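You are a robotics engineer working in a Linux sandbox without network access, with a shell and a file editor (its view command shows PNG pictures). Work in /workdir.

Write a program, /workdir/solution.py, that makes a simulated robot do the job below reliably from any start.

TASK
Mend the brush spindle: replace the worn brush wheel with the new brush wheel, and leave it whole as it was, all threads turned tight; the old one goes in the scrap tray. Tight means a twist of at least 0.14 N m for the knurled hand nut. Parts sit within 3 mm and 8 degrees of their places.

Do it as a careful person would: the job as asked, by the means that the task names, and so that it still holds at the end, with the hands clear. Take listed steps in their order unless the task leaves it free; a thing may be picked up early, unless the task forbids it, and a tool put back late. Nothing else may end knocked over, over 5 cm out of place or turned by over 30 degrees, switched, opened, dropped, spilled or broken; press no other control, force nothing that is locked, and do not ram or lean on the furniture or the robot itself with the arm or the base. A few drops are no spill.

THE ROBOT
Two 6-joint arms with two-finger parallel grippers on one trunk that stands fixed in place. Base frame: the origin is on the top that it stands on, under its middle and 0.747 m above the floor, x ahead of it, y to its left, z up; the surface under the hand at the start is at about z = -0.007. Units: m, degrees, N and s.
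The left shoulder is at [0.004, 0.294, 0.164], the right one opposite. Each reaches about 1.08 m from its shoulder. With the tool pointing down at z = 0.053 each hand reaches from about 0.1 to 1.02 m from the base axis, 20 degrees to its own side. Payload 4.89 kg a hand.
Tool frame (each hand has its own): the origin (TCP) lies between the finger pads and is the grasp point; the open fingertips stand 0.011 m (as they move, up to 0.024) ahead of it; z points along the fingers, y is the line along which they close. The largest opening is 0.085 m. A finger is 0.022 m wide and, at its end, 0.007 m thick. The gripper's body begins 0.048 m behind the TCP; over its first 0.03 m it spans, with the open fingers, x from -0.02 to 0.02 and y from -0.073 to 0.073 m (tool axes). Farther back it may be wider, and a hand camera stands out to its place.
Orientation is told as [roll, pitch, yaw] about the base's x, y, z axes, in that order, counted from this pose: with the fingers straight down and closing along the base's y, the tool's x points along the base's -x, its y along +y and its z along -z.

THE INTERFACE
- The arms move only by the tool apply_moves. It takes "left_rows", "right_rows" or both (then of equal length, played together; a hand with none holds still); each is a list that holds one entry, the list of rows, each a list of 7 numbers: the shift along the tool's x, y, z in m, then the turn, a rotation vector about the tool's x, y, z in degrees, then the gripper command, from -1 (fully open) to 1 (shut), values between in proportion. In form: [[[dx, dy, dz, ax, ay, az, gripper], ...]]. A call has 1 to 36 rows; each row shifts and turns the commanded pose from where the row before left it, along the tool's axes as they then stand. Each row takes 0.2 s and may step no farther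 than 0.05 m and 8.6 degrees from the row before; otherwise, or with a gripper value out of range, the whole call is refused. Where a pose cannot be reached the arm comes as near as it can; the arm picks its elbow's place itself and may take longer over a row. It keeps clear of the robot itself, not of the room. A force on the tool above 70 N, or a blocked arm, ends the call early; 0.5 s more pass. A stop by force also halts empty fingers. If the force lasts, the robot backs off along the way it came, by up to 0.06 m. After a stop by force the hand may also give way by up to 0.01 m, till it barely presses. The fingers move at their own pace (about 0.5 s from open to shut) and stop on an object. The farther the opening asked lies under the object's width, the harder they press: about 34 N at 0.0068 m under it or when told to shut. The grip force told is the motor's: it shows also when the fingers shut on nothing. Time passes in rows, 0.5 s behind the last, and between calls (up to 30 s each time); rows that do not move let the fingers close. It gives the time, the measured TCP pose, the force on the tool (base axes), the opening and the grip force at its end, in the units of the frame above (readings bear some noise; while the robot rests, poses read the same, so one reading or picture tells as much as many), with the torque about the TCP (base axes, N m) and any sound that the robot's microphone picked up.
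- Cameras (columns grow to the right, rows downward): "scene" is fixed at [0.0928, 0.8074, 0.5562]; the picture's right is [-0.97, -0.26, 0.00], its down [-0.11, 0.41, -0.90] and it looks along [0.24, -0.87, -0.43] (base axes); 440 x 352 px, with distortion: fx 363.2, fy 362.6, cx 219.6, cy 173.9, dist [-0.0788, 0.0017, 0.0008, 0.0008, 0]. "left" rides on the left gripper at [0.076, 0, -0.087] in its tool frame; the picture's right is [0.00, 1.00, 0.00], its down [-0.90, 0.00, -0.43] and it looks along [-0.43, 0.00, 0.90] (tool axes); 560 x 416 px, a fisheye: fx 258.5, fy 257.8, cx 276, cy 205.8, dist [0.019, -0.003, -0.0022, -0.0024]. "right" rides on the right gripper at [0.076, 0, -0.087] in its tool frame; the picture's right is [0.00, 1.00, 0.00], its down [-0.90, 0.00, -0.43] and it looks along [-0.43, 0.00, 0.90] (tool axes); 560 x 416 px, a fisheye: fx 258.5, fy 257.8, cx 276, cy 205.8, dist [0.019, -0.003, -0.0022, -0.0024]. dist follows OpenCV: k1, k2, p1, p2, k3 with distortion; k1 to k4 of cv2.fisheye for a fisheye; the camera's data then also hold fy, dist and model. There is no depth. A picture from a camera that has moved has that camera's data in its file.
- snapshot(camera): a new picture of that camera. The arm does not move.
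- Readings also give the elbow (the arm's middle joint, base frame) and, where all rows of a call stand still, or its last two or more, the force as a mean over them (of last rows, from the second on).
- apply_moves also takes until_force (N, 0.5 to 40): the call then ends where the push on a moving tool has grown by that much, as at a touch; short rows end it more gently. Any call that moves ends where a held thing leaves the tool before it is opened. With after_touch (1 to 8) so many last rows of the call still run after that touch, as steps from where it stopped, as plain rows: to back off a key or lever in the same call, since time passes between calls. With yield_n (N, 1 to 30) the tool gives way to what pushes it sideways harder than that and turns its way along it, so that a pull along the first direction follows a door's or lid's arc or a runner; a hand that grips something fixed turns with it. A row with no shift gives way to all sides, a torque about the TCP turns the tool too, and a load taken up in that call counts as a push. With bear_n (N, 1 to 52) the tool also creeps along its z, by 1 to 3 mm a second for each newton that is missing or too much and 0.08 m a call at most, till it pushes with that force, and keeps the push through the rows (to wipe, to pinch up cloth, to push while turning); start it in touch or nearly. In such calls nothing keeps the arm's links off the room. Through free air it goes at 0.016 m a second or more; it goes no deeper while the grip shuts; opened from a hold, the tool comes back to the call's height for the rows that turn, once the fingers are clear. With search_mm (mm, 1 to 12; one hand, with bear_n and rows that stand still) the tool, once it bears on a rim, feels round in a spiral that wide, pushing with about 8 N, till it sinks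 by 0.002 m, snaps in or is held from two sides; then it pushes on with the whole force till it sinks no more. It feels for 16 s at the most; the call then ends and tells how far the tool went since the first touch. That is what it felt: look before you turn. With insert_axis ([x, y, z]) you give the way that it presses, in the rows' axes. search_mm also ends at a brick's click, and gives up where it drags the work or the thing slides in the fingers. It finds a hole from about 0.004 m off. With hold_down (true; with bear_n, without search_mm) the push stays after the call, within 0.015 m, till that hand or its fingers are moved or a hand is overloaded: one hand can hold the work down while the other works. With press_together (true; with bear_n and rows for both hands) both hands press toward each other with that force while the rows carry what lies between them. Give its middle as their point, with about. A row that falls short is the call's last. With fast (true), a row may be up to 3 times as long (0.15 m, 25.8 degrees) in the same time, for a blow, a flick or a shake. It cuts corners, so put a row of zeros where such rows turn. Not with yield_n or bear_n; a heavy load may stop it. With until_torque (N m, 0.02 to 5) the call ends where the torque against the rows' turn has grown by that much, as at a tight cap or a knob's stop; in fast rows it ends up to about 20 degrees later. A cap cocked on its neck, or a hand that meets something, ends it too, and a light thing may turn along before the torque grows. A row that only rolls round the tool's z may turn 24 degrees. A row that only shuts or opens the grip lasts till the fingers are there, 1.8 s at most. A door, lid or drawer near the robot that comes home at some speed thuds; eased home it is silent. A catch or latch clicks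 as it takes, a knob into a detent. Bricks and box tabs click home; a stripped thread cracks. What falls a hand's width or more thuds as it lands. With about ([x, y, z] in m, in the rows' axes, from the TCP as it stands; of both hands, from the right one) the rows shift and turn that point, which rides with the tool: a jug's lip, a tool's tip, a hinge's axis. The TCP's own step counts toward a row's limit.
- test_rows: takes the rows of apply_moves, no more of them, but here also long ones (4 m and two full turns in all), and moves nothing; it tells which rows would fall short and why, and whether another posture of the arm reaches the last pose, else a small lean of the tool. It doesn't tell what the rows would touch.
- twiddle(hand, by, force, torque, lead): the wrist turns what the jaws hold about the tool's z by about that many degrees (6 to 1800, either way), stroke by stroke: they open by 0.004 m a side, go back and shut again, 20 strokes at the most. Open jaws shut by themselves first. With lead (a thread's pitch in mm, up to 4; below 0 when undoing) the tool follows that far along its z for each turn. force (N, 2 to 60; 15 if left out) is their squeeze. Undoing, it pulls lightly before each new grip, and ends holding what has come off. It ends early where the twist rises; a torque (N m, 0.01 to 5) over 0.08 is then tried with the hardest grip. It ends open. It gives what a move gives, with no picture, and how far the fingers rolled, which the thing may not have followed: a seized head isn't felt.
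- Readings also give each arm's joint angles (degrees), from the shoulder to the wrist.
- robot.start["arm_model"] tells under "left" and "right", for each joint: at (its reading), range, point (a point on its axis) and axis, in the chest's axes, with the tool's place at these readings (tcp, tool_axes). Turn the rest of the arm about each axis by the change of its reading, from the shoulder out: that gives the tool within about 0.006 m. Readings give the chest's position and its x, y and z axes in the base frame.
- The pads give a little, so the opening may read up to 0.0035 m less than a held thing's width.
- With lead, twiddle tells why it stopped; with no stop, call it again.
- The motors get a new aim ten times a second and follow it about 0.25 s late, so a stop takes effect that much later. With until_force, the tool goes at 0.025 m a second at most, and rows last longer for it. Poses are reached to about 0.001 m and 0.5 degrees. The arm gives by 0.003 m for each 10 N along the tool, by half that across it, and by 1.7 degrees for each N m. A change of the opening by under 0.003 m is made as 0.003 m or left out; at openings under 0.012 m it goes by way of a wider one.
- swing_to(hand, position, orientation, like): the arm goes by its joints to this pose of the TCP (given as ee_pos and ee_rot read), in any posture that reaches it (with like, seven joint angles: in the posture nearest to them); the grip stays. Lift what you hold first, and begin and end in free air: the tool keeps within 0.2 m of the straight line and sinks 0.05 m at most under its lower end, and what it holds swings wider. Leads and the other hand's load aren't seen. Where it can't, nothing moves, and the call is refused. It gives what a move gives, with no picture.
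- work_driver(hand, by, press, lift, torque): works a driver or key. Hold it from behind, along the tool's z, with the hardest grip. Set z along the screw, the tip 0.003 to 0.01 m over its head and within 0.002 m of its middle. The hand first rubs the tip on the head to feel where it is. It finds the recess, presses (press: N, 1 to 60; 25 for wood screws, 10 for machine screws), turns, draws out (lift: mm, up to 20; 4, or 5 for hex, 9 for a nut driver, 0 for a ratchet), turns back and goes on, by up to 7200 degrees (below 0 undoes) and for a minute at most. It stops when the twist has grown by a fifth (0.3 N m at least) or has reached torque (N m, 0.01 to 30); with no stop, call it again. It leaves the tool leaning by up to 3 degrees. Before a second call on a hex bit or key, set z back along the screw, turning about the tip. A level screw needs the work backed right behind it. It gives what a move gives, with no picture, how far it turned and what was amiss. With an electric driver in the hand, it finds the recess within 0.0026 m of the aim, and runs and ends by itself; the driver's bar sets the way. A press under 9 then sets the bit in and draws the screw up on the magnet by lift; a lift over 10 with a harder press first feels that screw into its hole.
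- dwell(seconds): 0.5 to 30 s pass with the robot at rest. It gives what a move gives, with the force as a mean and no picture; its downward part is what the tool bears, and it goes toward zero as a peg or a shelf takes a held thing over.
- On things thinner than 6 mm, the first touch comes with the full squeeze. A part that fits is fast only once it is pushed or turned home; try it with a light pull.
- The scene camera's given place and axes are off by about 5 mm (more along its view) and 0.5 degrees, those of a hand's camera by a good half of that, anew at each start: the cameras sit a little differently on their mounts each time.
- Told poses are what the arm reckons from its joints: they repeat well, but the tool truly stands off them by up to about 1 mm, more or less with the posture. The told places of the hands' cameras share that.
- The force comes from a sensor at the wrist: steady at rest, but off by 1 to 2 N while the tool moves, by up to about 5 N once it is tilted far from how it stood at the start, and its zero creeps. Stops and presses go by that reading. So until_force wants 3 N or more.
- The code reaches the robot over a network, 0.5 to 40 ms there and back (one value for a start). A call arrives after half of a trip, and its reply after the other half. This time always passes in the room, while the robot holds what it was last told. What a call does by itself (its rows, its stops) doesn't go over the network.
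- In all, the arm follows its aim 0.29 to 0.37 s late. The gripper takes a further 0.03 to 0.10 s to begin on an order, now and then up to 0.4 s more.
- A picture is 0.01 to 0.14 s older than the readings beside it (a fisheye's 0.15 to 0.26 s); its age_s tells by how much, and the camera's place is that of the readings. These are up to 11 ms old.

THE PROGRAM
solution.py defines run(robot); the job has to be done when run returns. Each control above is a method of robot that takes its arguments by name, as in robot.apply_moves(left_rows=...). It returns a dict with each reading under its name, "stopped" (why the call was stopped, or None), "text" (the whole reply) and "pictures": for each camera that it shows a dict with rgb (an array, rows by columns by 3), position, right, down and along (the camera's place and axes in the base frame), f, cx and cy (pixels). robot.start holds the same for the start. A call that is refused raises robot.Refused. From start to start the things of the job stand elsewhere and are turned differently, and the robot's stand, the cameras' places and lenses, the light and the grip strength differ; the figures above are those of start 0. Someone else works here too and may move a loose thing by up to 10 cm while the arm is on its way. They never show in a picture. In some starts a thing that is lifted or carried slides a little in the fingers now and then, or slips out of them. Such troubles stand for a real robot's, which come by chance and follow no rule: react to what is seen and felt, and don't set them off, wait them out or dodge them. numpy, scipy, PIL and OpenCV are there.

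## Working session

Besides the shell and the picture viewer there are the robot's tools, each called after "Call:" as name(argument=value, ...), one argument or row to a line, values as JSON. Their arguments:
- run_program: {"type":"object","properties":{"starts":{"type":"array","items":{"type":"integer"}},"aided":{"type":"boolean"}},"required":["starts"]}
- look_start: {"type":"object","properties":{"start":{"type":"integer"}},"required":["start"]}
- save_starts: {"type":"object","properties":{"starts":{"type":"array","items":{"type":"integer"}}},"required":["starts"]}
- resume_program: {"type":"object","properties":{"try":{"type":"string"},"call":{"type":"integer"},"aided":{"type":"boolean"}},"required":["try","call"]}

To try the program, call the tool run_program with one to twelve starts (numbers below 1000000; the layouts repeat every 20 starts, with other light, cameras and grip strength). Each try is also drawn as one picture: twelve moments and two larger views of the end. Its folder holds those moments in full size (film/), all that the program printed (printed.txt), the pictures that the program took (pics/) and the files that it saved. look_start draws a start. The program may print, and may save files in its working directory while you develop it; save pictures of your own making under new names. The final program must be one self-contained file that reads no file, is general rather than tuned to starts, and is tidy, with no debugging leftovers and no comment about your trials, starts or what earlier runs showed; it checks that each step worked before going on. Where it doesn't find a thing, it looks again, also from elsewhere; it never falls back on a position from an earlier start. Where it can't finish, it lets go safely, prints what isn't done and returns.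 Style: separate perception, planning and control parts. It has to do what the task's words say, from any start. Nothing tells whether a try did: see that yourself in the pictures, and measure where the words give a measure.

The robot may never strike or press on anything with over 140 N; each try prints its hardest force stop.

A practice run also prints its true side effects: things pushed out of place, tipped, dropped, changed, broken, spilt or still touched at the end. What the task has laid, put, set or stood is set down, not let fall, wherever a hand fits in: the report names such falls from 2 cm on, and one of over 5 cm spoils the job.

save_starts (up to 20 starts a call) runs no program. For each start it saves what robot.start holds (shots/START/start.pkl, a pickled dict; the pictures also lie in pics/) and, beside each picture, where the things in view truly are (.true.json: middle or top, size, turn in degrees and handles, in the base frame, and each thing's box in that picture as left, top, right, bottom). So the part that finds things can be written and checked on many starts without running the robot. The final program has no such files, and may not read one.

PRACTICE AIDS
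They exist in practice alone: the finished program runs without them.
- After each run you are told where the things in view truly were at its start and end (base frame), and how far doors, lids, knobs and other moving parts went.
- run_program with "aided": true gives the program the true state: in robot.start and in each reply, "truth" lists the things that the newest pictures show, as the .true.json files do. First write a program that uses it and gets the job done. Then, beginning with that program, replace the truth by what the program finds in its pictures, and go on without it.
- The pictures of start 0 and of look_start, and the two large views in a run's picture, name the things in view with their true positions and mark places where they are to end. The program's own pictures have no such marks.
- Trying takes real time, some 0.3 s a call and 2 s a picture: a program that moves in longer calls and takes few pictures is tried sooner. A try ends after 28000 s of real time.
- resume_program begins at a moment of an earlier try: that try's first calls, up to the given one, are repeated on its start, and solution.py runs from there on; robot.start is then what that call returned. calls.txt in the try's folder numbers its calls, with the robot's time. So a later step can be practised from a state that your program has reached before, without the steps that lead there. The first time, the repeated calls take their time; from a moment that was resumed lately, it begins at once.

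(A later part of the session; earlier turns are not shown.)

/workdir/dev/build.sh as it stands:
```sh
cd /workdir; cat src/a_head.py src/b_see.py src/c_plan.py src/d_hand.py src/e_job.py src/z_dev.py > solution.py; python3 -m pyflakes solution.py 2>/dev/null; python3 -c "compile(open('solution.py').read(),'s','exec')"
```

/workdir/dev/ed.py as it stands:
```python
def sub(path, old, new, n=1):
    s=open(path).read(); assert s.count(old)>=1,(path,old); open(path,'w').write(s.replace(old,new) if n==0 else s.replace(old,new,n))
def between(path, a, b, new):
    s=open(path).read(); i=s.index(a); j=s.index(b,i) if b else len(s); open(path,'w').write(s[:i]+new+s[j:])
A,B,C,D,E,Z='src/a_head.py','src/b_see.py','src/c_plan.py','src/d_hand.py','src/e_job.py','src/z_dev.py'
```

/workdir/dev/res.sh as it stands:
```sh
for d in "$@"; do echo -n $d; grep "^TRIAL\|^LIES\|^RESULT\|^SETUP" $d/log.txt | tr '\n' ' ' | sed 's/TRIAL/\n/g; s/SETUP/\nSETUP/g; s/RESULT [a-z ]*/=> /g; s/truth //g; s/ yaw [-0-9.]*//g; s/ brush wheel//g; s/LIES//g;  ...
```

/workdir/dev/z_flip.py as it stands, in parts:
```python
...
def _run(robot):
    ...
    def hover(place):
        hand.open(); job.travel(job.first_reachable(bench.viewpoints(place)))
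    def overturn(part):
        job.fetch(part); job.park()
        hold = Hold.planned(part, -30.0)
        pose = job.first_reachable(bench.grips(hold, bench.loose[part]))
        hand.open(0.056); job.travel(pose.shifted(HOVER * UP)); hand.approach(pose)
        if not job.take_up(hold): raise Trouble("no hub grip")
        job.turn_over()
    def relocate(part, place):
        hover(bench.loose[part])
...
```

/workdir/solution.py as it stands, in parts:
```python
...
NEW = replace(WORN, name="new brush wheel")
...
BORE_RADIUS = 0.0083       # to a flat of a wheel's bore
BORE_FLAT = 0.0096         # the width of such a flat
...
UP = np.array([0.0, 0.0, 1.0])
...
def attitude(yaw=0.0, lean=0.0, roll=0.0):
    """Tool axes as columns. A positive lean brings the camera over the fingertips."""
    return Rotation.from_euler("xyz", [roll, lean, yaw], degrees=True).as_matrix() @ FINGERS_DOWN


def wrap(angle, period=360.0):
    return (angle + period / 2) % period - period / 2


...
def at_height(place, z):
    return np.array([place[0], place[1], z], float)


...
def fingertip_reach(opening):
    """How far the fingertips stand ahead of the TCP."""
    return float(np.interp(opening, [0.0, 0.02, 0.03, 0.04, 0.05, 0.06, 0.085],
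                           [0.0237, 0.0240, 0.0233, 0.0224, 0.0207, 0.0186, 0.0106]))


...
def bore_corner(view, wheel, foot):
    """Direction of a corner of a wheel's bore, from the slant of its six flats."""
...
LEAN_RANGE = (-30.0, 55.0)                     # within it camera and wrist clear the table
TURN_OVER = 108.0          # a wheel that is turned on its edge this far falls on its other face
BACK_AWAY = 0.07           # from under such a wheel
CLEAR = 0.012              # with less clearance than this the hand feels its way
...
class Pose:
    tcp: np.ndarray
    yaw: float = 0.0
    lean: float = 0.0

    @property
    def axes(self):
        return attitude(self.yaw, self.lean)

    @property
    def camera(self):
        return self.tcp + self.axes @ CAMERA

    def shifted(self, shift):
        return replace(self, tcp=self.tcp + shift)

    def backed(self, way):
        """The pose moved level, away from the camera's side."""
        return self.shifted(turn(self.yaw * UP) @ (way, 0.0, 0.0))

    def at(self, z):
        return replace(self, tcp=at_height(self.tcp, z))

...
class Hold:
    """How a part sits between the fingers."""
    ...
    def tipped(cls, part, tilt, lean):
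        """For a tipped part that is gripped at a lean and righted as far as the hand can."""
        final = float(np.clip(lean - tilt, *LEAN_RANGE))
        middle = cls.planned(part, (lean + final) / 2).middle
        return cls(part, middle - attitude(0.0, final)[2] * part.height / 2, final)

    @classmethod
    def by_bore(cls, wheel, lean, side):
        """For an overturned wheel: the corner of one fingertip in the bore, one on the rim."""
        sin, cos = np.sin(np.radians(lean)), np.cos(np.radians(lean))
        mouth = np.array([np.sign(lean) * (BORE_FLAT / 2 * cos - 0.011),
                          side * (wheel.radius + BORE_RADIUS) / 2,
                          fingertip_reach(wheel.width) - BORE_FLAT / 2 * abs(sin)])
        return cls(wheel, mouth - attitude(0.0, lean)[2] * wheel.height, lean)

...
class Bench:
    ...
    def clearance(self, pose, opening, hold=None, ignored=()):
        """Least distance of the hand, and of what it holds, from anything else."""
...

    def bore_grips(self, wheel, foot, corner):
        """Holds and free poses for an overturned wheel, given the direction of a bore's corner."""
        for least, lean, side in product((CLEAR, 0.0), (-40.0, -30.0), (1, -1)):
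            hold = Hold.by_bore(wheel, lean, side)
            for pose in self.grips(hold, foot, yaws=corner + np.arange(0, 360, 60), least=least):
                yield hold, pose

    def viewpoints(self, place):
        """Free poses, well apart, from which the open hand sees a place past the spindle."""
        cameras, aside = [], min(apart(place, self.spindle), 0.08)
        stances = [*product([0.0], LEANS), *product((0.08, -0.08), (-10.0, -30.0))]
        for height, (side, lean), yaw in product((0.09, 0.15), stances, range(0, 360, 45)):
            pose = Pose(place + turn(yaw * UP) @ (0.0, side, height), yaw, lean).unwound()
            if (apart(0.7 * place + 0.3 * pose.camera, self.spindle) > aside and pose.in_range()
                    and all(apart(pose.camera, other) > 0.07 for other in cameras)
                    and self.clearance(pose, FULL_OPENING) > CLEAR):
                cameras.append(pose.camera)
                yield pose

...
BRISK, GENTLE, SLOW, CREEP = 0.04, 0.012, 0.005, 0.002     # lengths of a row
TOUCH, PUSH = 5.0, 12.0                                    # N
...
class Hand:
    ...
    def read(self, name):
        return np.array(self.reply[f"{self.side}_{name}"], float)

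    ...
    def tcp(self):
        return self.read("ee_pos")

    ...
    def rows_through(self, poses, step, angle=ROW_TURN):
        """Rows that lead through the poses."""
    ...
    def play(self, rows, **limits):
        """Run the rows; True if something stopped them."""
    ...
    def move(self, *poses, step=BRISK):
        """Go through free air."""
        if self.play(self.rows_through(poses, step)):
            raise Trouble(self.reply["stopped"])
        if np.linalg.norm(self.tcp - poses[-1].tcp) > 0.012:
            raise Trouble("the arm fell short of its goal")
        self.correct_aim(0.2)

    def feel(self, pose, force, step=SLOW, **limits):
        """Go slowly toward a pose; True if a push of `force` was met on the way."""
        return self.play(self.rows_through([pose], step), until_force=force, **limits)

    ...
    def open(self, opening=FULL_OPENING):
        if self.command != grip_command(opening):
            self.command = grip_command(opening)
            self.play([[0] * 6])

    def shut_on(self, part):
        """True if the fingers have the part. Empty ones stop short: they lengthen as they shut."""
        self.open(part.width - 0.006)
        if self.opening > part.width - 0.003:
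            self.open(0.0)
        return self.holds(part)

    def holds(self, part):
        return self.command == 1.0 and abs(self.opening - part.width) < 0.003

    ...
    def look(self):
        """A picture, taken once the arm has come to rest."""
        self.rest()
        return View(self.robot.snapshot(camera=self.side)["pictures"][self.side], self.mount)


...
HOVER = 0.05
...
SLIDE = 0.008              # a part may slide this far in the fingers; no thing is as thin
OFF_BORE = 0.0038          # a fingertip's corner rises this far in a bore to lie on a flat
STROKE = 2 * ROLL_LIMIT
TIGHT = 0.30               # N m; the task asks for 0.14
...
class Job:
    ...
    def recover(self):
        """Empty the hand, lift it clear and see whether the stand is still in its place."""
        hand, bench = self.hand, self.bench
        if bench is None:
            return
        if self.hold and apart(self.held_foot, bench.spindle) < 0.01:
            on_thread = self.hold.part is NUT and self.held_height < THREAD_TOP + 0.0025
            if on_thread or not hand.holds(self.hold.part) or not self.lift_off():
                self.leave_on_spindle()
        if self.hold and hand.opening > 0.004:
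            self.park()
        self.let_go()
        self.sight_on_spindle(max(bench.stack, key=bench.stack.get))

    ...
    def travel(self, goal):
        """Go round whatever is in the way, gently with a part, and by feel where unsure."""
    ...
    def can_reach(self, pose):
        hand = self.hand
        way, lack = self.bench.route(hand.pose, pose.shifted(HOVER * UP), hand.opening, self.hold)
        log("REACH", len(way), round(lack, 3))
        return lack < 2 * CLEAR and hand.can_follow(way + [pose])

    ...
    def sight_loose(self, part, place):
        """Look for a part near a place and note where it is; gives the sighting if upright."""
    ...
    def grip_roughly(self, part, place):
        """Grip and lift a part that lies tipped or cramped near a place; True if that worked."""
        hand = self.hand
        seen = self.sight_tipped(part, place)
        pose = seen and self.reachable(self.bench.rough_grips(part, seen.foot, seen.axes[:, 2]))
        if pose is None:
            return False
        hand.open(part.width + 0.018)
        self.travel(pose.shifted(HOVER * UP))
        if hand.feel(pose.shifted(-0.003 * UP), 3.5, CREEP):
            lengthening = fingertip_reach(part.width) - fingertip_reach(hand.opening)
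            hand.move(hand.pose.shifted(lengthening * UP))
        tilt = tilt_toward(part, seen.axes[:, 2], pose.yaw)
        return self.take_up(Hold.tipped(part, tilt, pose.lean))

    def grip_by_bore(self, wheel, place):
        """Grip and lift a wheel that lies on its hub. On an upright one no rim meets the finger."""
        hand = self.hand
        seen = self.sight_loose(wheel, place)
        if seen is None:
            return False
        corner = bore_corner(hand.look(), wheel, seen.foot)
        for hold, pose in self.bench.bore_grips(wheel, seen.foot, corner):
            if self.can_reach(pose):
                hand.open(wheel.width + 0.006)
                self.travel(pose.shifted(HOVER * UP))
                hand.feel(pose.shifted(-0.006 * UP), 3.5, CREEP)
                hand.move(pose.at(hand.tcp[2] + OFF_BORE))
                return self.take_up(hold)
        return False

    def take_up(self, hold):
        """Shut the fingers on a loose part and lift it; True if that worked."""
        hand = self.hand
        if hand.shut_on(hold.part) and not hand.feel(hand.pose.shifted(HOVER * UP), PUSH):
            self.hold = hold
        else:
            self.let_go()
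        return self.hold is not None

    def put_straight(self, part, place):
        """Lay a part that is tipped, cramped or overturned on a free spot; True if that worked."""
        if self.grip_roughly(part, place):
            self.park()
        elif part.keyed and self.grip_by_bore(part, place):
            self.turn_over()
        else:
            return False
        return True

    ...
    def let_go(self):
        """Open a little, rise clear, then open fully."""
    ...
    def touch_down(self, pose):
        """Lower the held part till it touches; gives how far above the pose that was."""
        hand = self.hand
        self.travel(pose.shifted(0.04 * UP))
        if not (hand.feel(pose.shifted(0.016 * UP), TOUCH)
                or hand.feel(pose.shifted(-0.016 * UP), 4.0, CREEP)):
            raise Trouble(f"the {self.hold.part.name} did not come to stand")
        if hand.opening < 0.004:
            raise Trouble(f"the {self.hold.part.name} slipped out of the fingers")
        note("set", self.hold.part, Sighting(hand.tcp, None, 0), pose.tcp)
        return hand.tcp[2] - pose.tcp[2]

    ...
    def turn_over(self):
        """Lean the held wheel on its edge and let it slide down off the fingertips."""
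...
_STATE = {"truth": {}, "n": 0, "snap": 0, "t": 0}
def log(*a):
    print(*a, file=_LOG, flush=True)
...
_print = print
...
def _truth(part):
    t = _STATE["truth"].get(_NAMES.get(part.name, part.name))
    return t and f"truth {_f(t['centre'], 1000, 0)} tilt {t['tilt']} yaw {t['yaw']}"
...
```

View /workdir/dev/snaps.png

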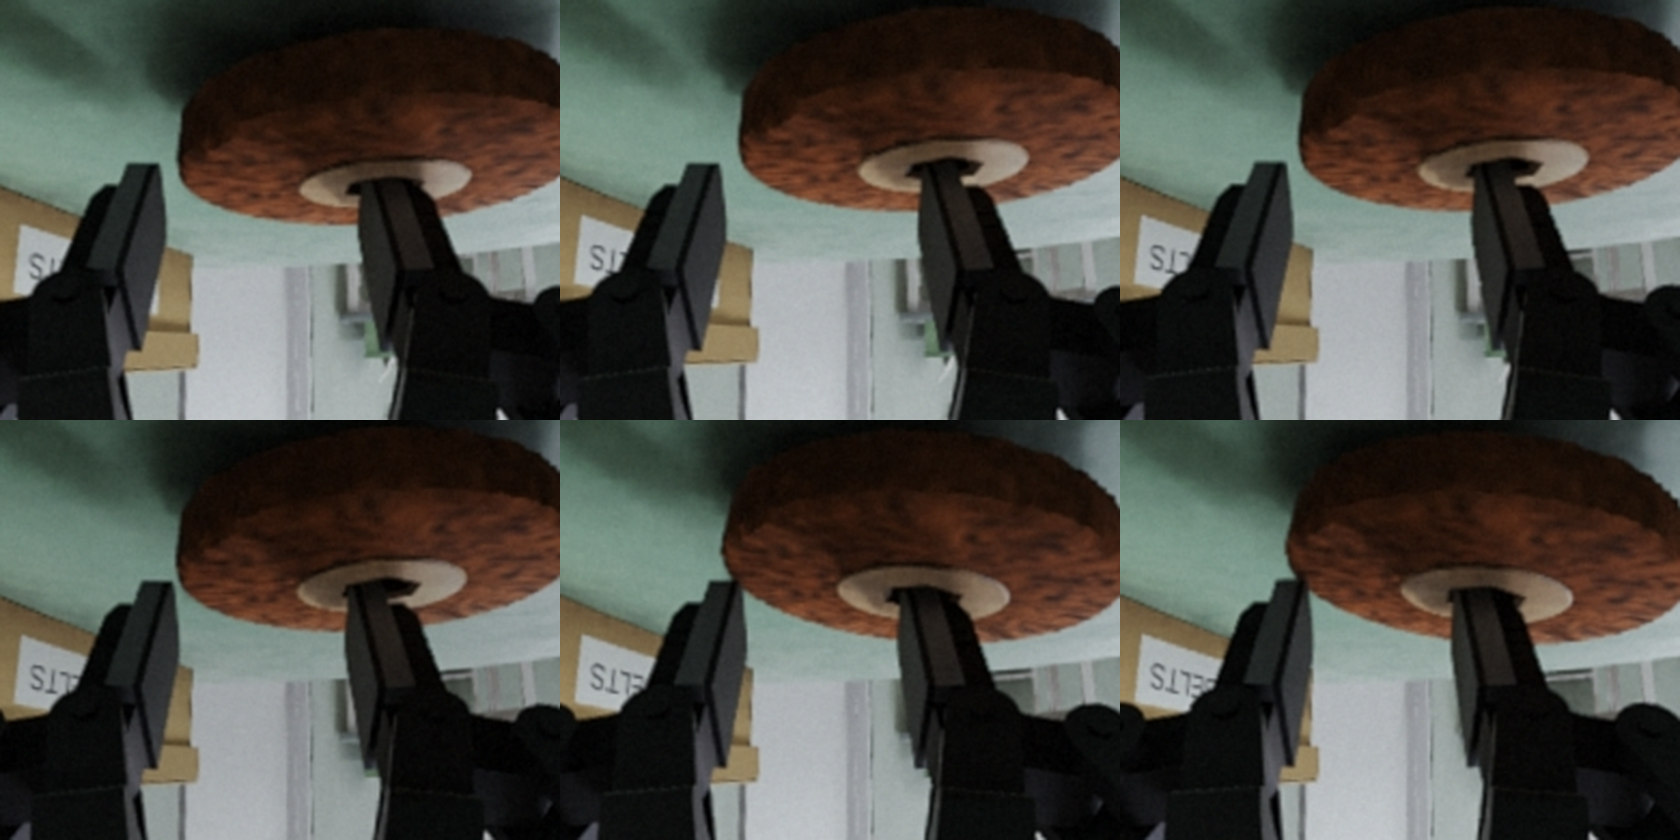

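```bash
cd /workdir && cat > dev/z_flip1.py <<'EOF'

def _run(robot):
    job = Job(robot); hand = job.hand
    table = -0.0051
    hand.move(hand.pose.shifted(0.015 * UP))
    for lean, side in ((-40, 1), (-45, 1), (-50, 1)):
      for dz in (0.0005, 0.0, -0.0005, -0.001, -0.0015, -0.0025):
        hand.look(); t = _STATE["truth"]["new brush wheel"]
        yaw = 84 + wrap(t["yaw"] + 6, 60)
        pose = Hold.by_bore(NEW, lean, side).pose(at_height(t["centre"], table) + (-0.0005, 0.0006, 0), yaw)
        hand.move(pose.shifted(0.012 * UP))
        hand.feel(pose.shifted(-0.006 * UP), 3.5, CREEP); touch = hand.tcp[2] - pose.tcp[2]
        hand.move(pose.shifted(dz * UP)); at = hand.tcp[2] - pose.tcp[2]
        ok = hand.shut_on(NEW)
        hand.look(); _print(lean, f"touch {touch*1000:.1f} at {at*1000:.1f}", ok, hand.opening, hand.read("wrist_force")[2], _truth(NEW))
        hand.open(0.0445); hand.move(hand.pose.shifted(0.015 * UP), step=SLOW)
EOF
sh dev/build.sh; cat dev/z_flip1.py >> solution.py
```

```text
(no output)
```

Call:
resume_program(
  try="052_start6",
  call=160,
  aided=true,
)

```text
start 6: the program ran to its end; ended at 231 s after 3 calls; force stops 0; side effects: none; picture: runs/058_start6/film.png
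truly, at the start (base frame, m): spindle stand middle [0.343, 0.14, 0.082], turned -67.0 degrees; black brush wheel middle [0.343, 0.14, 0.051], turned -67.0 degrees; new brush wheel middle [0.23, 0.299, 0.007], turned -117.0 degrees; buffing wheel middle [0.343, 0.14, 0.123], turned -67.0 degrees; clamp flange middle [0.343, 0.14, 0.14], turned -67.0 degrees; knurled hand nut middle [0.343, 0.14, 0.152], turned -67.0 degrees; end cap middle [0.343, 0.14, 0.17], turned -67.0 degrees; worn brush wheel middle [0.343, 0.14, 0.087], turned -67.0 degrees; scrap tray inside top [0.387, -0.137, -0.001], turned -110.0 degrees; leaflet middle [0.576, 0.224, 0.127], turned -88.0 degrees
truly, at the end (base frame, m): 
3 FAILED
3 robot 230.9 s, real 4 s, calls 3
```

```bash
cd /workdir && tail -4 runs/058_start6/log.txt | cut -c1-150; cat > dev/z_flip1.py <<'EOF'

def _run(robot):
    job = Job(robot); hand = job.hand
    table = -0.0051; place = np.array([0.396, 0.485, table]); yaw = 84
    hand.move(hand.pose.shifted(0.015 * UP))
    for lean, side in ((-40, 1), (-45, 1), (-50, 1)):
      for dz in (0.0005, 0.0, -0.0005, -0.001, -0.0015, -0.0025):
        hand.move(Pose(place + 0.07 * UP, yaw, 0)); hand.look(); t = _STATE["truth"]["new brush wheel"]
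        yaw = 84 + wrap(t["yaw"] + 6, 60); place = at_height(t["centre"], table) + (-0.0005, 0.0006, 0)
        pose = Hold.by_bore(NEW, lean, side).pose(place, yaw)
        hand.move(pose.shifted(0.012 * UP))
        hand.feel(pose.shifted(-0.006 * UP), 3.5, CREEP); touch = hand.tcp[2] - pose.tcp[2]
        hand.move(pose.shifted(dz * UP)); at = hand.tcp[2] - pose.tcp[2]
        ok = hand.shut_on(NEW)
        hand.look(); _print(lean, f"touch {touch*1000:.1f} at {at*1000:.1f}", ok, hand.opening, hand.read("wrist_force")[2], _truth(NEW))
        hand.open(0.0445); hand.move(hand.pose.shifted(0.015 * UP), step=SLOW)
EOF
sh dev/build.sh; cat dev/z_flip1.py >> solution.py
```

```text
KeyError: 'new brush wheel'

PRINT FAILED KeyError('new brush wheel')
PRINT robot 230.9 s, real 4 s, calls 3
```

Call:
resume_program(
  try="052_start6",
  call=160,
  aided=true,
)

```text
start 6: the program ran to its end; ended at 261 s after 27 calls; force stops 0; side effects: none; picture: runs/059_start6/film.png
truly, at the start (base frame, m): spindle stand middle [0.343, 0.14, 0.082], turned -67.0 degrees; black brush wheel middle [0.343, 0.14, 0.051], turned -67.0 degrees; new brush wheel middle [0.23, 0.299, 0.007], turned -117.0 degrees; buffing wheel middle [0.343, 0.14, 0.123], turned -67.0 degrees; clamp flange middle [0.343, 0.14, 0.14], turned -67.0 degrees; knurled hand nut middle [0.343, 0.14, 0.152], turned -67.0 degrees; end cap middle [0.343, 0.14, 0.17], turned -67.0 degrees; worn brush wheel middle [0.343, 0.14, 0.087], turned -67.0 degrees; scrap tray inside top [0.387, -0.137, -0.001], turned -110.0 degrees; leaflet middle [0.576, 0.224, 0.127], turned -88.0 degrees
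truly, at the end (base frame, m): 
-40 touch -3.9 at 0.5 False 0.0324 1.7 truth [398 485 10] tilt 171 yaw -5.0
-40 touch -3.6 at -0.2 False 0.0 18.6 truth [410 485 13] tilt 158 yaw -8.0
27 FAILED
27 robot 260.7 s, real 26 s, calls 27
```

```bash
cd /workdir && tail -4 runs/059_start6/log.txt | cut -c1-150; cat > dev/z_flip1.py <<'EOF'

def _run(robot):
    job = Job(robot); hand = job.hand
    table = -0.0051; place = np.array([0.396, 0.485, table]); yaw = 84
    def go(p, step=BRISK):
        while hand.play(hand.rows_through([p], step)): pass
    go(hand.pose.shifted(0.015 * UP))
    for lean, side in ((-45, 1), (-45, -1), (45, 1)):
      for dz in (0.001, 0.0005, 0.0, -0.0005, -0.001, -0.0018):
        go(Pose(place + 0.2 * UP, yaw, 0)); hand.look(); t = _STATE["truth"]["new brush wheel"]
        yaw = 84 + wrap(t["yaw"] + 6, 60); place = at_height(t["centre"], table) + (-0.0005, 0.0006, 0)
        pose = Hold.by_bore(NEW, lean, side).pose(place, yaw)
        go(pose.shifted(0.012 * UP))
        hand.feel(pose.shifted(-0.006 * UP), 3.5, CREEP); touch = hand.tcp[2] - pose.tcp[2]
        go(pose.shifted(dz * UP)); at = hand.tcp[2] - pose.tcp[2]
        hand.open(0.0345); first = hand.opening, float(hand.read("gripper_force"))
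        go(hand.pose.shifted(0.006 * UP)); hand.reply = robot.dwell(seconds=8)
        hand.look(); log("SHOW", lean, side, f"touch {touch*1000:.1f} at {at*1000:.1f}", first, hand.opening, hand.read("gripper_force"), _truth(NEW))
        go(hand.pose.shifted(-0.005 * UP)); hand.open(0.0445); go(hand.pose.shifted(0.015 * UP), SLOW)
EOF
sh dev/build.sh; cat dev/z_flip1.py >> solution.py
```

```text
KeyError: 'new brush wheel'

PRINT FAILED KeyError('new brush wheel')
PRINT robot 260.7 s, real 26 s, calls 27
```

Call:
resume_program(
  try="052_start6",
  call=160,
  aided=true,
)

```text
start 6: the program ran to its end; ended at 419 s after 116 calls; force stops 0; side effects: none; picture: runs/060_start6/film.png
truly, at the start (base frame, m): spindle stand middle [0.343, 0.14, 0.082], turned -67.0 degrees; black brush wheel middle [0.343, 0.14, 0.051], turned -67.0 degrees; new brush wheel middle [0.23, 0.299, 0.007], turned -117.0 degrees; buffing wheel middle [0.343, 0.14, 0.123], turned -67.0 degrees; clamp flange middle [0.343, 0.14, 0.14], turned -67.0 degrees; knurled hand nut middle [0.343, 0.14, 0.152], turned -67.0 degrees; end cap middle [0.343, 0.14, 0.17], turned -67.0 degrees; worn brush wheel middle [0.343, 0.14, 0.087], turned -67.0 degrees; scrap tray inside top [0.387, -0.137, -0.001], turned -110.0 degrees; leaflet middle [0.576, 0.224, 0.127], turned -88.0 degrees
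truly, at the end (base frame, m): 
116 FAILED
116 robot 419.0 s, real 140 s, calls 116
```

```bash
cd /workdir && grep "^SHOW\|^PRINT" runs/060_start6/log.txt | cut -c1-150
```

```text
SHOW -45 1 touch -3.1 at 0.9 (0.0384, 19.6) 0.0384 19.6 truth [397 484 13] tilt 180 yaw -6.0
SHOW -45 1 touch -3.5 at 0.6 (0.0384, 19.8) 0.0384 19.8 truth [397 484 13] tilt 180 yaw -6.0
SHOW -45 1 touch -3.4 at 0.6 (0.0384, 20.5) 0.0384 18.8 truth [398 483 12] tilt 180 yaw -7.0
SHOW -45 1 touch -3.8 at -0.8 (0.0384, 19.9) 0.0384 19.2 truth [399 483 13] tilt 180 yaw -7.0
SHOW -45 1 touch -3.7 at -0.9 (0.0384, 19.7) 0.0384 19.8 truth [399 483 13] tilt 180 yaw -7.0
SHOW -45 1 touch -3.6 at -1.5 (0.0384, 19.5) 0.0384 19.4 truth [399 483 13] tilt 180 yaw -7.0
SHOW -45 -1 touch -3.4 at 1.3 (0.034, 0.2) 0.034 0.1 truth [394 483 7] tilt 180 yaw -10.0
SHOW -45 -1 touch -2.7 at 0.4 (0.0384, 20.2) 0.0384 19.4 truth [394 482 13] tilt 180 yaw -9.0
PRINT FAILED KeyError('new brush wheel')
PRINT robot 419.0 s, real 140 s, calls 116
```

```bash
cd /workdir && python - <<'EOF'
exec(open('dev/ed.py').read())
between(D,"    def shut_on(","    def holds(",'''    def pinch(self, part):
        """Press lightly; True on meeting the part. Empty fingers stop short, as they lengthen."""
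        self.open(part.width - 0.0045)
        return self.opening > part.width - 0.003

    def shut_on(self, part):
        """Grip hard; True if the fingers have the part."""
        if self.pinch(part):
            self.open(0.0)
        return self.holds(part)

''')
sub(D,'''    @property
    def tcp(self):''','''    @property
    def empty(self):
        return self.opening < 0.004 or self.read("gripper_force") < 5.0

    @property
    def tcp(self):''')
sub(E,"if self.hold and hand.opening > 0.004:","if self.hold and not hand.empty:")
sub(E,"        if hand.opening < 0.004:\n","        if hand.empty:\n")
between(E,"    def grip_by_bore(","    def put_straight(",'''    def grip_by_bore(self, wheel, place):
        """Grip and lift a wheel that lies on its hub. On an upright one no rim meets the finger."""
        hand = self.hand
        seen = self.sight_loose(wheel, place)
        if seen is None:
            return False
        corner = bore_corner(hand.look(), wheel, seen.foot)
        for hold, pose in self.bench.bore_grips(wheel, seen.foot, corner):
            if self.can_reach(pose):
                hand.open(wheel.width + 0.006)
                self.travel(pose.shifted(HOVER * UP))
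                hand.feel(pose.shifted(-0.006 * UP), 3.5, CREEP)
                hand.move(pose.at(hand.tcp[2] + 0.003))
                return self.take_up(hold, hand.pinch)
        return False

    def take_up(self, hold, close):
        """Close the fingers on a loose part and lift it; True if that worked."""
        hand = self.hand
        if close(hold.part) and not hand.feel(hand.pose.shifted(HOVER * UP), PUSH):
            self.hold = hold
            return True
        self.let_go()
        return False

''')
sub(E,"return self.take_up(Hold.tipped(part, tilt, pose.lean))","return self.take_up(Hold.tipped(part, tilt, pose.lean), hand.shut_on)")
between(E,"OFF_BORE","STROKE = ","")
sub(E,'''        hand.open(wheel.width + 0.006)
        hand.feel(hand.pose.backed(BACK_AWAY), PUSH)''','''        hand.open()
        hand.feel(hand.pose.backed(BACK_AWAY), PUSH)''')
between(C,"    def bore_grips(","    def viewpoints(",'''    def bore_grips(self, wheel, foot, corner):
        """Holds and free poses for an overturned wheel, the roomiest first."""
        holds = [Hold.by_bore(wheel, side) for side in (1, -1)]
        grips = [(hold, pose) for hold in holds
                 for pose in self.grips(hold, foot, yaws=corner + np.arange(0, 360, 60), least=0.0)]
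        return sorted(grips, key=lambda g: -self.clearance(g[1], wheel.width, ignored=[wheel]))

''')
between(C,"    def by_bore(","    @property\n    def middle",'''    def by_bore(cls, wheel, side):
        """For an overturned wheel: the corner of one fingertip in the bore, one on the rim."""
        lean, bite = -45.0, BORE_FLAT / np.sqrt(8)
        mouth = np.array([0.011 - bite, side * (wheel.radius + BORE_RADIUS) / 2,
                          fingertip_reach(wheel.width) - bite])
        return cls(wheel, mouth - attitude(0.0, lean)[2] * wheel.height, lean)

''')
sub(C,"TURN_OVER = 108.0","TURN_OVER = 116.0")
sub(C,"BACK_AWAY = 0.07 ","BACK_AWAY = 0.10 ")
P='dev/z_flip.py'
sub(P,"        job.turn_over()\n","        job.hold = replace(hold, lean=-40.0); job.turn_over()\n")
EOF
sh dev/build.sh; cat dev/z_flip.py >> solution.py
```

```text
(no output)
```

Call:
run_program(
  starts=[2,6,9,13,0,7],
  aided=true,
)

```text
start 2: the program ran to its end; ended at 74 s after 60 calls; force stops 0; side effects: none; picture: runs/061_start2/film.png
truly, at the start (base frame, m): spindle stand middle [0.209, 0.055, 0.088], turned -79.0 degrees; black brush wheel middle [0.209, 0.055, 0.056], turned -79.0 degrees; new brush wheel middle [0.337, 0.188, 0.013], turned 160.0 degrees; buffing wheel middle [0.209, 0.055, 0.128], turned -79.0 degrees; clamp flange middle [0.209, 0.055, 0.145], turned -79.0 degrees; knurled hand nut middle [0.209, 0.055, 0.158], turned -79.0 degrees; end cap middle [0.209, 0.055, 0.176], turned -79.0 degrees; worn brush wheel middle [0.209, 0.055, 0.092], turned -79.0 degrees; scrap tray inside top [0.33, -0.124, 0.004], turned -105.0 degrees; leaflet middle [0.589, 0.084, 0.133], turned -80.0 degrees; scrap tray middle [0.33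, -0.124, 0.011], turned -105.0 degrees; bearing oil bottle cap middle [0.668, -0.387, 0.119], turned -84.0 degrees
truly, at the end (base frame, m): spindle stand middle [0.209, 0.055, 0.088], turned -79.0 degrees; black brush wheel middle [0.209, 0.055, 0.056], turned -79.0 degrees; new brush wheel middle [0.37, 0.06, 0.013], turned 115.0 degrees; buffing wheel middle [0.209, 0.055, 0.128], turned -79.0 degrees; clamp flange middle [0.209, 0.055, 0.145], turned -79.0 degrees; knurled hand nut middle [0.209, 0.055, 0.158], turned -79.0 degrees; end cap middle [0.209, 0.055, 0.176], turned -79.0 degrees; worn brush wheel middle [0.209, 0.055, 0.092], turned -79.0 degrees; scrap tray inside top [0.33, -0.124, 0.004], turned -105.0 degrees; scrap tray middle [0.33, -0.124, 0.011], turned -105.0 degrees; leaflet middle [0.589, 0.084, 0.133], turned -80.0 degrees

start 6: the program ran to its end; ended at 80 s after 61 calls; force stops 0; side effects: none; picture: runs/061_start6/film.png
truly, at the start (base frame, m): spindle stand middle [0.343, 0.14, 0.082], turned -67.0 degrees; black brush wheel middle [0.343, 0.14, 0.051], turned -67.0 degrees; new brush wheel middle [0.23, 0.299, 0.007], turned -117.0 degrees; buffing wheel middle [0.343, 0.14, 0.123], turned -67.0 degrees; clamp flange middle [0.343, 0.14, 0.14], turned -67.0 degrees; knurled hand nut middle [0.343, 0.14, 0.152], turned -67.0 degrees; end cap middle [0.343, 0.14, 0.17], turned -67.0 degrees; worn brush wheel middle [0.343, 0.14, 0.087], turned -67.0 degrees; scrap tray inside top [0.387, -0.137, -0.001], turned -110.0 degrees; leaflet middle [0.576, 0.224, 0.127], turned -88.0 degrees
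truly, at the end (base frame, m): spindle stand middle [0.343, 0.14, 0.082], turned -67.0 degrees; black brush wheel middle [0.343, 0.14, 0.051], turned -67.0 degrees; new brush wheel middle [0.231, 0.04, 0.007], turned -162.0 degrees; buffing wheel middle [0.343, 0.14, 0.123], turned -67.0 degrees; clamp flange middle [0.343, 0.14, 0.14], turned -67.0 degrees; knurled hand nut middle [0.343, 0.14, 0.152], turned -67.0 degrees; end cap middle [0.343, 0.14, 0.17], turned -67.0 degrees; worn brush wheel middle [0.343, 0.14, 0.087], turned -67.0 degrees; scrap tray inside top [0.387, -0.137, -0.001], turned -110.0 degrees; scrap tray middle [0.387, -0.137, 0.006], turned -110.0 degrees; leaflet middle [0.576, 0.224, 0.127], turned -88.0 degrees

start 9: the program ran to its end; ended at 95 s after 77 calls; force stops 0; side effects: none; picture: runs/061_start9/film.png
truly, at the start (base frame, m): spindle stand middle [0.312, 0.054, 0.08], turned -51.0 degrees; black brush wheel middle [0.312, 0.054, 0.049], turned -51.0 degrees; new brush wheel middle [0.263, 0.246, 0.005], turned -49.0 degrees; buffing wheel middle [0.312, 0.054, 0.12], turned -51.0 degrees; clamp flange middle [0.312, 0.054, 0.137], turned -51.0 degrees; knurled hand nut middle [0.312, 0.054, 0.15], turned -51.0 degrees; end cap middle [0.312, 0.054, 0.168], turned -51.0 degrees; worn brush wheel middle [0.312, 0.054, 0.084], turned -51.0 degrees; scrap tray inside top [0.332, -0.131, -0.004], turned -80.0 degrees; leaflet middle [0.591, 0.044, 0.125], turned -85.0 degrees; bearing oil bottle cap middle [0.773, -0.377, 0.112], turned -78.0 degrees; scrap tray middle [0.332, -0.131, 0.003], turned -80.0 degrees
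truly, at the end (base frame, m): spindle stand middle [0.312, 0.054, 0.08], turned -51.0 degrees; black brush wheel middle [0.312, 0.054, 0.049], turned -51.0 degrees; new brush wheel middle [0.371, 0.22, 0.005], turned -8.0 degrees; buffing wheel middle [0.312, 0.054, 0.12], turned -51.0 degrees; clamp flange middle [0.312, 0.054, 0.137], turned -51.0 degrees; knurled hand nut middle [0.312, 0.054, 0.15], turned -51.0 degrees; end cap middle [0.312, 0.054, 0.168], turned -51.0 degrees; worn brush wheel middle [0.312, 0.054, 0.084], turned -51.0 degrees; scrap tray inside top [0.332, -0.131, -0.004], turned -80.0 degrees; leaflet middle [0.591, 0.044, 0.125], turned -85.0 degrees; scrap tray middle [0.332, -0.131, 0.003], turned -80.0 degrees; spares box middle [0.535, 0.615, 0.03], turned -75.0 degrees; spares box lid middle [0.535, 0.615, 0.059], turned -75.0 degrees

start 13: the program ran to its end; ended at 82 s after 61 calls; force stops 0; side effects: none; picture: runs/061_start13/film.png
truly, at the start (base frame, m): spindle stand middle [0.407, 0.209, 0.082], turned -57.0 degrees; black brush wheel middle [0.407, 0.209, 0.051], turned -57.0 degrees; new brush wheel middle [0.366, 0.372, 0.007], turned 82.0 degrees; buffing wheel middle [0.407, 0.209, 0.122], turned -57.0 degrees; clamp flange middle [0.407, 0.209, 0.139], turned -57.0 degrees; knurled hand nut middle [0.407, 0.209, 0.152], turned -57.0 degrees; end cap middle [0.407, 0.209, 0.17], turned -57.0 degrees; worn brush wheel middle [0.407, 0.209, 0.087], turned -57.0 degrees; scrap tray inside top [0.315, -0.089, -0.002], turned -114.0 degrees; leaflet middle [0.664, 0.19, 0.127], turned -92.0 degrees; scrap tray middle [0.315, -0.089, 0.005], turned -114.0 degrees
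truly, at the end (base frame, m): spindle stand middle [0.407, 0.209, 0.082], turned -57.0 degrees; black brush wheel middle [0.407, 0.209, 0.051], turned -57.0 degrees; new brush wheel middle [0.27, 0.14, 0.007], turned -8.0 degrees; buffing wheel middle [0.407, 0.209, 0.122], turned -57.0 degrees; clamp flange middle [0.407, 0.209, 0.139], turned -57.0 degrees; knurled hand nut middle [0.407, 0.209, 0.152], turned -57.0 degrees; end cap middle [0.407, 0.209, 0.17], turned -57.0 degrees; worn brush wheel middle [0.407, 0.209, 0.087], turned -57.0 degrees; scrap tray inside top [0.315, -0.089, -0.002], turned -114.0 degrees; scrap tray middle [0.315, -0.089, 0.005], turned -114.0 degrees; leaflet middle [0.664, 0.19, 0.127], turned -92.0 degrees

start 0: the program ran to its end; ended at 85 s after 60 calls; force stops 0; side effects: none; picture: runs/061_start0/film.png
truly, at the start (base frame, m): spindle stand middle [0.351, -0.022, 0.08], turned -117.0 degrees; black brush wheel middle [0.351, -0.022, 0.049], turned -117.0 degrees; new brush wheel middle [0.365, 0.243, 0.005], turned -32.0 degrees; buffing wheel middle [0.351, -0.022, 0.121], turned -117.0 degrees; clamp flange middle [0.351, -0.022, 0.138], turned -117.0 degrees; knurled hand nut middle [0.351, -0.022, 0.15], turned -117.0 degrees; end cap middle [0.351, -0.022, 0.168], turned -117.0 degrees; worn brush wheel middle [0.351, -0.022, 0.085], turned -117.0 degrees; scrap tray inside top [0.218, -0.216, -0.003], turned -108.0 degrees; bearing oil bottle cap middle [0.612, -0.609, 0.112], turned -100.0 degrees; leaflet middle [0.559, -0.055, 0.125], turned -105.0 degrees; bearing oil bottle middle [0.612, -0.609, 0.056], turned -100.0 degrees
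truly, at the end (base frame, m): spindle stand middle [0.351, -0.022, 0.08], turned -117.0 degrees; black brush wheel middle [0.351, -0.022, 0.049], turned -117.0 degrees; new brush wheel middle [0.209, 0.04, 0.005], turned 13.0 degrees; buffing wheel middle [0.351, -0.022, 0.121], turned -117.0 degrees; clamp flange middle [0.351, -0.022, 0.138], turned -117.0 degrees; knurled hand nut middle [0.351, -0.022, 0.15], turned -117.0 degrees; end cap middle [0.351, -0.022, 0.168], turned -117.0 degrees; worn brush wheel middle [0.351, -0.022, 0.085], turned -117.0 degrees; scrap tray inside top [0.218, -0.216, -0.003], turned -108.0 degrees; scrap tray middle [0.218, -0.216, 0.004], turned -108.0 degrees; leaflet middle [0.559, -0.055, 0.125], turned -105.0 degrees

start 7: the program ran to its end; ended at 88 s after 61 calls; force stops 0; side effects: none; picture: runs/061_start7/film.png
truly, at the start (base frame, m): spindle stand middle [0.32, -0.024, 0.082], turned -33.0 degrees; black brush wheel middle [0.32, -0.024, 0.051], turned -33.0 degrees; new brush wheel middle [0.333, 0.199, 0.007], turned 66.0 degrees; buffing wheel middle [0.32, -0.024, 0.122], turned -33.0 degrees; clamp flange middle [0.32, -0.024, 0.139], turned -33.0 degrees; knurled hand nut middle [0.32, -0.024, 0.152], turned -33.0 degrees; end cap middle [0.32, -0.024, 0.17], turned -33.0 degrees; worn brush wheel middle [0.32, -0.024, 0.086], turned -33.0 degrees; scrap tray inside top [0.364, -0.239, -0.002], turned -112.0 degrees; leaflet middle [0.575, 0.013, 0.127], turned -89.0 degrees; bearing oil bottle cap middle [0.71, -0.491, 0.113], turned -90.0 degrees
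truly, at the end (base frame, m): spindle stand middle [0.32, -0.024, 0.082], turned -33.0 degrees; black brush wheel middle [0.32, -0.024, 0.051], turned -33.0 degrees; new brush wheel middle [0.209, -0.14, 0.007], turned 67.0 degrees; buffing wheel middle [0.32, -0.024, 0.122], turned -33.0 degrees; clamp flange middle [0.32, -0.024, 0.139], turned -33.0 degrees; knurled hand nut middle [0.32, -0.024, 0.152], turned -33.0 degrees; worn brush wheel middle [0.32, -0.024, 0.086], turned -33.0 degrees; scrap tray inside top [0.364, -0.239, -0.002], turned -112.0 degrees; scrap tray middle [0.364, -0.239, 0.005], turned -112.0 degrees; leaflet middle [0.575, 0.013, 0.127], turned -89.0 degrees
```

```bash
cd /workdir && sh dev/res.sh runs/061*; grep "^PRINT" runs/061*/log.txt | cut -c6-170; grep -c "grip_by_bore>feel" runs/061*/log.txt; grep -c "turn_over>feel" runs/061*/log.txt
```

```text
runs/061_start0
runs/061_start13
runs/061_start2
runs/061_start6
runs/061_start7
runs/061_start9
061_start0/log.txt:PRINT FAILED TypeError("Job.take_up() missing 1 required positional argument: 'close'")
061_start0/log.txt:PRINT robot 84.7 s, real 78 s, calls 60
061_start13/log.txt:PRINT FAILED TypeError("Job.take_up() missing 1 required positional argument: 'close'")
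061_start13/log.txt:PRINT robot 81.9 s, real 75 s, calls 61
061_start2/log.txt:PRINT FAILED TypeError("Job.take_up() missing 1 required positional argument: 'close'")
061_start2/log.txt:PRINT robot 73.5 s, real 74 s, calls 60
061_start6/log.txt:PRINT FAILED TypeError("Job.take_up() missing 1 required positional argument: 'close'")
061_start6/log.txt:PRINT robot 79.8 s, real 74 s, calls 61
061_start7/log.txt:PRINT FAILED TypeError("Job.take_up() missing 1 required positional argument: 'close'")
061_start7/log.txt:PRINT robot 88.4 s, real 85 s, calls 61
061_start9/log.txt:PRINT FAILED TypeError("Job.take_up() missing 1 required positional argument: 'close'")
061_start9/log.txt:PRINT robot 94.9 s, real 88 s, calls 77
runs/061_start0/log.txt:0
runs/061_start13/log.txt:0
runs/061_start2/log.txt:0
runs/061_start6/log.txt:0
runs/061_start7/log.txt:0
runs/061_start9/log.txt:0
runs/061_start0/log.txt:0
runs/061_start13/log.txt:0
runs/061_start2/log.txt:0
runs/061_start6/log.txt:0
runs/061_start7/log.txt:0
runs/061_start9/log.txt:0
```

```bash
cd /workdir && sed -i 's/job.take_up(hold)/job.take_up(hold, hand.shut_on)/' dev/z_flip.py; sh dev/build.sh; cat dev/z_flip.py >> solution.py
```

```text
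(no output)
```

Call:
run_program(
  starts=[2,6,9,13,0],
  aided=true,
)

```text
start 2: the program ran to its end; ended at 453 s after 285 calls; force stops 0; side effects: none; picture: runs/062_start2/film.png
truly, at the start (base frame, m): spindle stand middle [0.209, 0.055, 0.088], turned -79.0 degrees; black brush wheel middle [0.209, 0.055, 0.056], turned -79.0 degrees; new brush wheel middle [0.337, 0.188, 0.013], turned 160.0 degrees; buffing wheel middle [0.209, 0.055, 0.128], turned -79.0 degrees; clamp flange middle [0.209, 0.055, 0.145], turned -79.0 degrees; knurled hand nut middle [0.209, 0.055, 0.158], turned -79.0 degrees; end cap middle [0.209, 0.055, 0.176], turned -79.0 degrees; worn brush wheel middle [0.209, 0.055, 0.092], turned -79.0 degrees; scrap tray inside top [0.33, -0.124, 0.004], turned -105.0 degrees; leaflet middle [0.589, 0.084, 0.133], turned -80.0 degrees; scrap tray middle [0.33, -0.124, 0.011], turned -105.0 degrees; bearing oil bottle cap middle [0.668, -0.387, 0.119], turned -84.0 degrees
truly, at the end (base frame, m): spindle stand middle [0.209, 0.055, 0.088], turned -79.0 degrees; black brush wheel middle [0.209, 0.055, 0.056], turned -79.0 degrees; new brush wheel middle [0.385, 0.394, 0.013], turned -160.0 degrees; buffing wheel middle [0.209, 0.055, 0.128], turned -79.0 degrees; clamp flange middle [0.209, 0.055, 0.145], turned -79.0 degrees; knurled hand nut middle [0.209, 0.055, 0.158], turned -79.0 degrees; end cap middle [0.209, 0.055, 0.176], turned -79.0 degrees; worn brush wheel middle [0.209, 0.055, 0.092], turned -79.0 degrees; scrap tray inside top [0.33, -0.124, 0.004], turned -105.0 degrees; scrap tray middle [0.33, -0.124, 0.011], turned -105.0 degrees; leaflet middle [0.589, 0.084, 0.133], turned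 -80.0 degrees

start 6: the program ran to its end; ended at 285 s after 177 calls; force stops 0; side effects: none; picture: runs/062_start6/film.png
truly, at the start (base frame, m): spindle stand middle [0.343, 0.14, 0.082], turned -67.0 degrees; black brush wheel middle [0.343, 0.14, 0.051], turned -67.0 degrees; new brush wheel middle [0.23, 0.299, 0.007], turned -117.0 degrees; buffing wheel middle [0.343, 0.14, 0.123], turned -67.0 degrees; clamp flange middle [0.343, 0.14, 0.14], turned -67.0 degrees; knurled hand nut middle [0.343, 0.14, 0.152], turned -67.0 degrees; end cap middle [0.343, 0.14, 0.17], turned -67.0 degrees; worn brush wheel middle [0.343, 0.14, 0.087], turned -67.0 degrees; scrap tray inside top [0.387, -0.137, -0.001], turned -110.0 degrees; leaflet middle [0.576, 0.224, 0.127], turned -88.0 degrees
truly, at the end (base frame, m):

start 9: the program ran to its end; ended at 612 s after 359 calls; force stops 0; side effects: none; picture: runs/062_start9/film.png
truly, at the start (base frame, m): spindle stand middle [0.312, 0.054, 0.08], turned -51.0 degrees; black brush wheel middle [0.312, 0.054, 0.049], turned -51.0 degrees; new brush wheel middle [0.263, 0.246, 0.005], turned -49.0 degrees; buffing wheel middle [0.312, 0.054, 0.12], turned -51.0 degrees; clamp flange middle [0.312, 0.054, 0.137], turned -51.0 degrees; knurled hand nut middle [0.312, 0.054, 0.15], turned -51.0 degrees; end cap middle [0.312, 0.054, 0.168], turned -51.0 degrees; worn brush wheel middle [0.312, 0.054, 0.084], turned -51.0 degrees; scrap tray inside top [0.332, -0.131, -0.004], turned -80.0 degrees; leaflet middle [0.591, 0.044, 0.125], turned -85.0 degrees; bearing oil bottle cap middle [0.773, -0.377, 0.112], turned -78.0 degrees; scrap tray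 middle [0.332, -0.131, 0.003], turned -80.0 degrees
truly, at the end (base frame, m):

start 13: the program ran to its end; ended at 293 s after 194 calls; force stops 2, the hardest at 683 N; side effects: none; picture: runs/062_start13/film.png
truly, at the start (base frame, m): spindle stand middle [0.407, 0.209, 0.082], turned -57.0 degrees; black brush wheel middle [0.407, 0.209, 0.051], turned -57.0 degrees; new brush wheel middle [0.366, 0.372, 0.007], turned 82.0 degrees; buffing wheel middle [0.407, 0.209, 0.122], turned -57.0 degrees; clamp flange middle [0.407, 0.209, 0.139], turned -57.0 degrees; knurled hand nut middle [0.407, 0.209, 0.152], turned -57.0 degrees; end cap middle [0.407, 0.209, 0.17], turned -57.0 degrees; worn brush wheel middle [0.407, 0.209, 0.087], turned -57.0 degrees; scrap tray inside top [0.315, -0.089, -0.002], turned -114.0 degrees; leaflet middle [0.664, 0.19, 0.127], turned -92.0 degrees; scrap tray middle [0.315, -0.089, 0.005], turned -114.0 degrees
truly, at the end (base frame, m): spindle stand middle [0.407, 0.209, 0.082], turned -57.0 degrees; black brush wheel middle [0.407, 0.209, 0.051], turned -57.0 degrees; new brush wheel middle [0.288, 0.747, 0.007], turned 179.0 degrees; buffing wheel middle [0.407, 0.209, 0.122], turned -57.0 degrees; clamp flange middle [0.407, 0.209, 0.139], turned -57.0 degrees; knurled hand nut middle [0.407, 0.209, 0.152], turned -57.0 degrees; end cap middle [0.407, 0.209, 0.17], turned -57.0 degrees; worn brush wheel middle [0.407, 0.209, 0.087], turned -57.0 degrees; scrap tray inside top [0.315, -0.089, -0.002], turned -114.0 degrees; leaflet middle [0.664, 0.19, 0.127], turned -92.0 degrees; scrap tray middle [0.315, -0.089, 0.005], turned -114.0 degrees

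start 0: the program ran to its end; ended at 459 s after 294 calls; force stops 1, the hardest at 91 N; side effects: none; picture: runs/062_start0/film.png
truly, at the start (base frame, m): spindle stand middle [0.351, -0.022, 0.08], turned -117.0 degrees; black brush wheel middle [0.351, -0.022, 0.049], turned -117.0 degrees; new brush wheel middle [0.365, 0.243, 0.005], turned -32.0 degrees; buffing wheel middle [0.351, -0.022, 0.121], turned -117.0 degrees; clamp flange middle [0.351, -0.022, 0.138], turned -117.0 degrees; knurled hand nut middle [0.351, -0.022, 0.15], turned -117.0 degrees; end cap middle [0.351, -0.022, 0.168], turned -117.0 degrees; worn brush wheel middle [0.351, -0.022, 0.085], turned -117.0 degrees; scrap tray inside top [0.218, -0.216, -0.003], turned -108.0 degrees; bearing oil bottle cap middle [0.612, -0.609, 0.112], turned -100.0 degrees; leaflet middle [0.559, -0.055, 0.125], turned -105.0 degrees; bearing oil bottle middle [0.612, -0.609, 0.056], turned -100.0 degrees
truly, at the end (base frame, m): spindle stand middle [0.351, -0.022, 0.08], turned -117.0 degrees; black brush wheel middle [0.351, -0.022, 0.049], turned -117.0 degrees; new brush wheel middle [0.218, 0.051, 0.005], turned -93.0 degrees; buffing wheel middle [0.351, -0.022, 0.121], turned -117.0 degrees; clamp flange middle [0.351, -0.022, 0.138], turned -117.0 degrees; knurled hand nut middle [0.351, -0.022, 0.15], turned -117.0 degrees; end cap middle [0.351, -0.022, 0.168], turned -117.0 degrees; worn brush wheel middle [0.351, -0.022, 0.085], turned -117.0 degrees; scrap tray inside top [0.218, -0.216, -0.003], turned -108.0 degrees; leaflet middle [0.559, -0.055, 0.125], turned -105.0 degrees; scrap tray middle [0.218, -0.216, 0.004], turned -108.0 degrees
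```

```bash
cd /workdir && sh dev/res.sh runs/062*; grep "^PRINT" runs/062*/log.txt | cut -c6-170; grep -c "grip_by_bore>feel" runs/062*/log.txt | tr '\n' ' '; grep -c "turn_over>feel" runs/062*/log.txt | tr '\n' ' '
```

```text
runs/062_start0
 open new 70  None => False 281 [407 338 28] tilt 37 

runs/062_start13
 open new 91  [180 692 7] tilt 180 => False 190 [288 747 7] tilt 180 

runs/062_start2
 open new 71  [249 657 13] tilt 180 => False 282 [385 394 13] tilt 180 

runs/062_start6
 open new 72  [350 473 7] tilt 180 => False 172 [417 14 13] tilt 161 

runs/062_start9
SETUP FAILED open new the arm fell short of its goal 
SETUP FAILED plate new stopped in row 19 (left hand): the held thing left the tool; the commanded pose is now 
 tray new 177  [318 -131 9] tilt 180 => False 353 [354 539 29] tilt 39 

062_start0/log.txt:PRINT Setback: the new brush wheel was not found where it can be gripped
062_start0/log.txt:PRINT Setback: the new brush wheel did not come to stand
062_start0/log.txt:PRINT robot 458.7 s, real 392 s, calls 294
062_start13/log.txt:PRINT Setback: the new brush wheel slipped out of the fingers
062_start13/log.txt:PRINT Setback: stopped in row 2 (left hand): the force on the tool passed its limit at 101 N (the readings are from after the stop); the commande
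062_start13/log.txt:PRINT robot 293.0 s, real 265 s, calls 194
062_start2/log.txt:PRINT Setback: the new brush wheel slipped out of the fingers
062_start2/log.txt:PRINT Setback: the new brush wheel was not found where it can be gripped
062_start2/log.txt:PRINT robot 452.7 s, real 378 s, calls 285
062_start6/log.txt:PRINT Setback: the new brush wheel did not come to stand
062_start6/log.txt:PRINT Setback: stopped in row 11 (left hand): the held thing left the tool; the commanded pose is now the measured one
062_start6/log.txt:PRINT robot 285.2 s, real 267 s, calls 177
062_start9/log.txt:PRINT Setback: the new brush wheel was not found where it can be gripped
062_start9/log.txt:PRINT Setback: the new brush wheel slipped out of the fingers
062_start9/log.txt:PRINT robot 611.8 s, real 517 s, calls 359
runs/062_start0/log.txt:2 runs/062_start13/log.txt:1 runs/062_start2/log.txt:2 runs/062_start6/log.txt:1 runs/062_start9/log.txt:3 runs/062_start0/log.txt:2 runs/062_start13/log.txt:1 runs/062_start2/log.txt:1 runs/062_start6/log.txt:1 runs/062_start9/log.txt:1 
```

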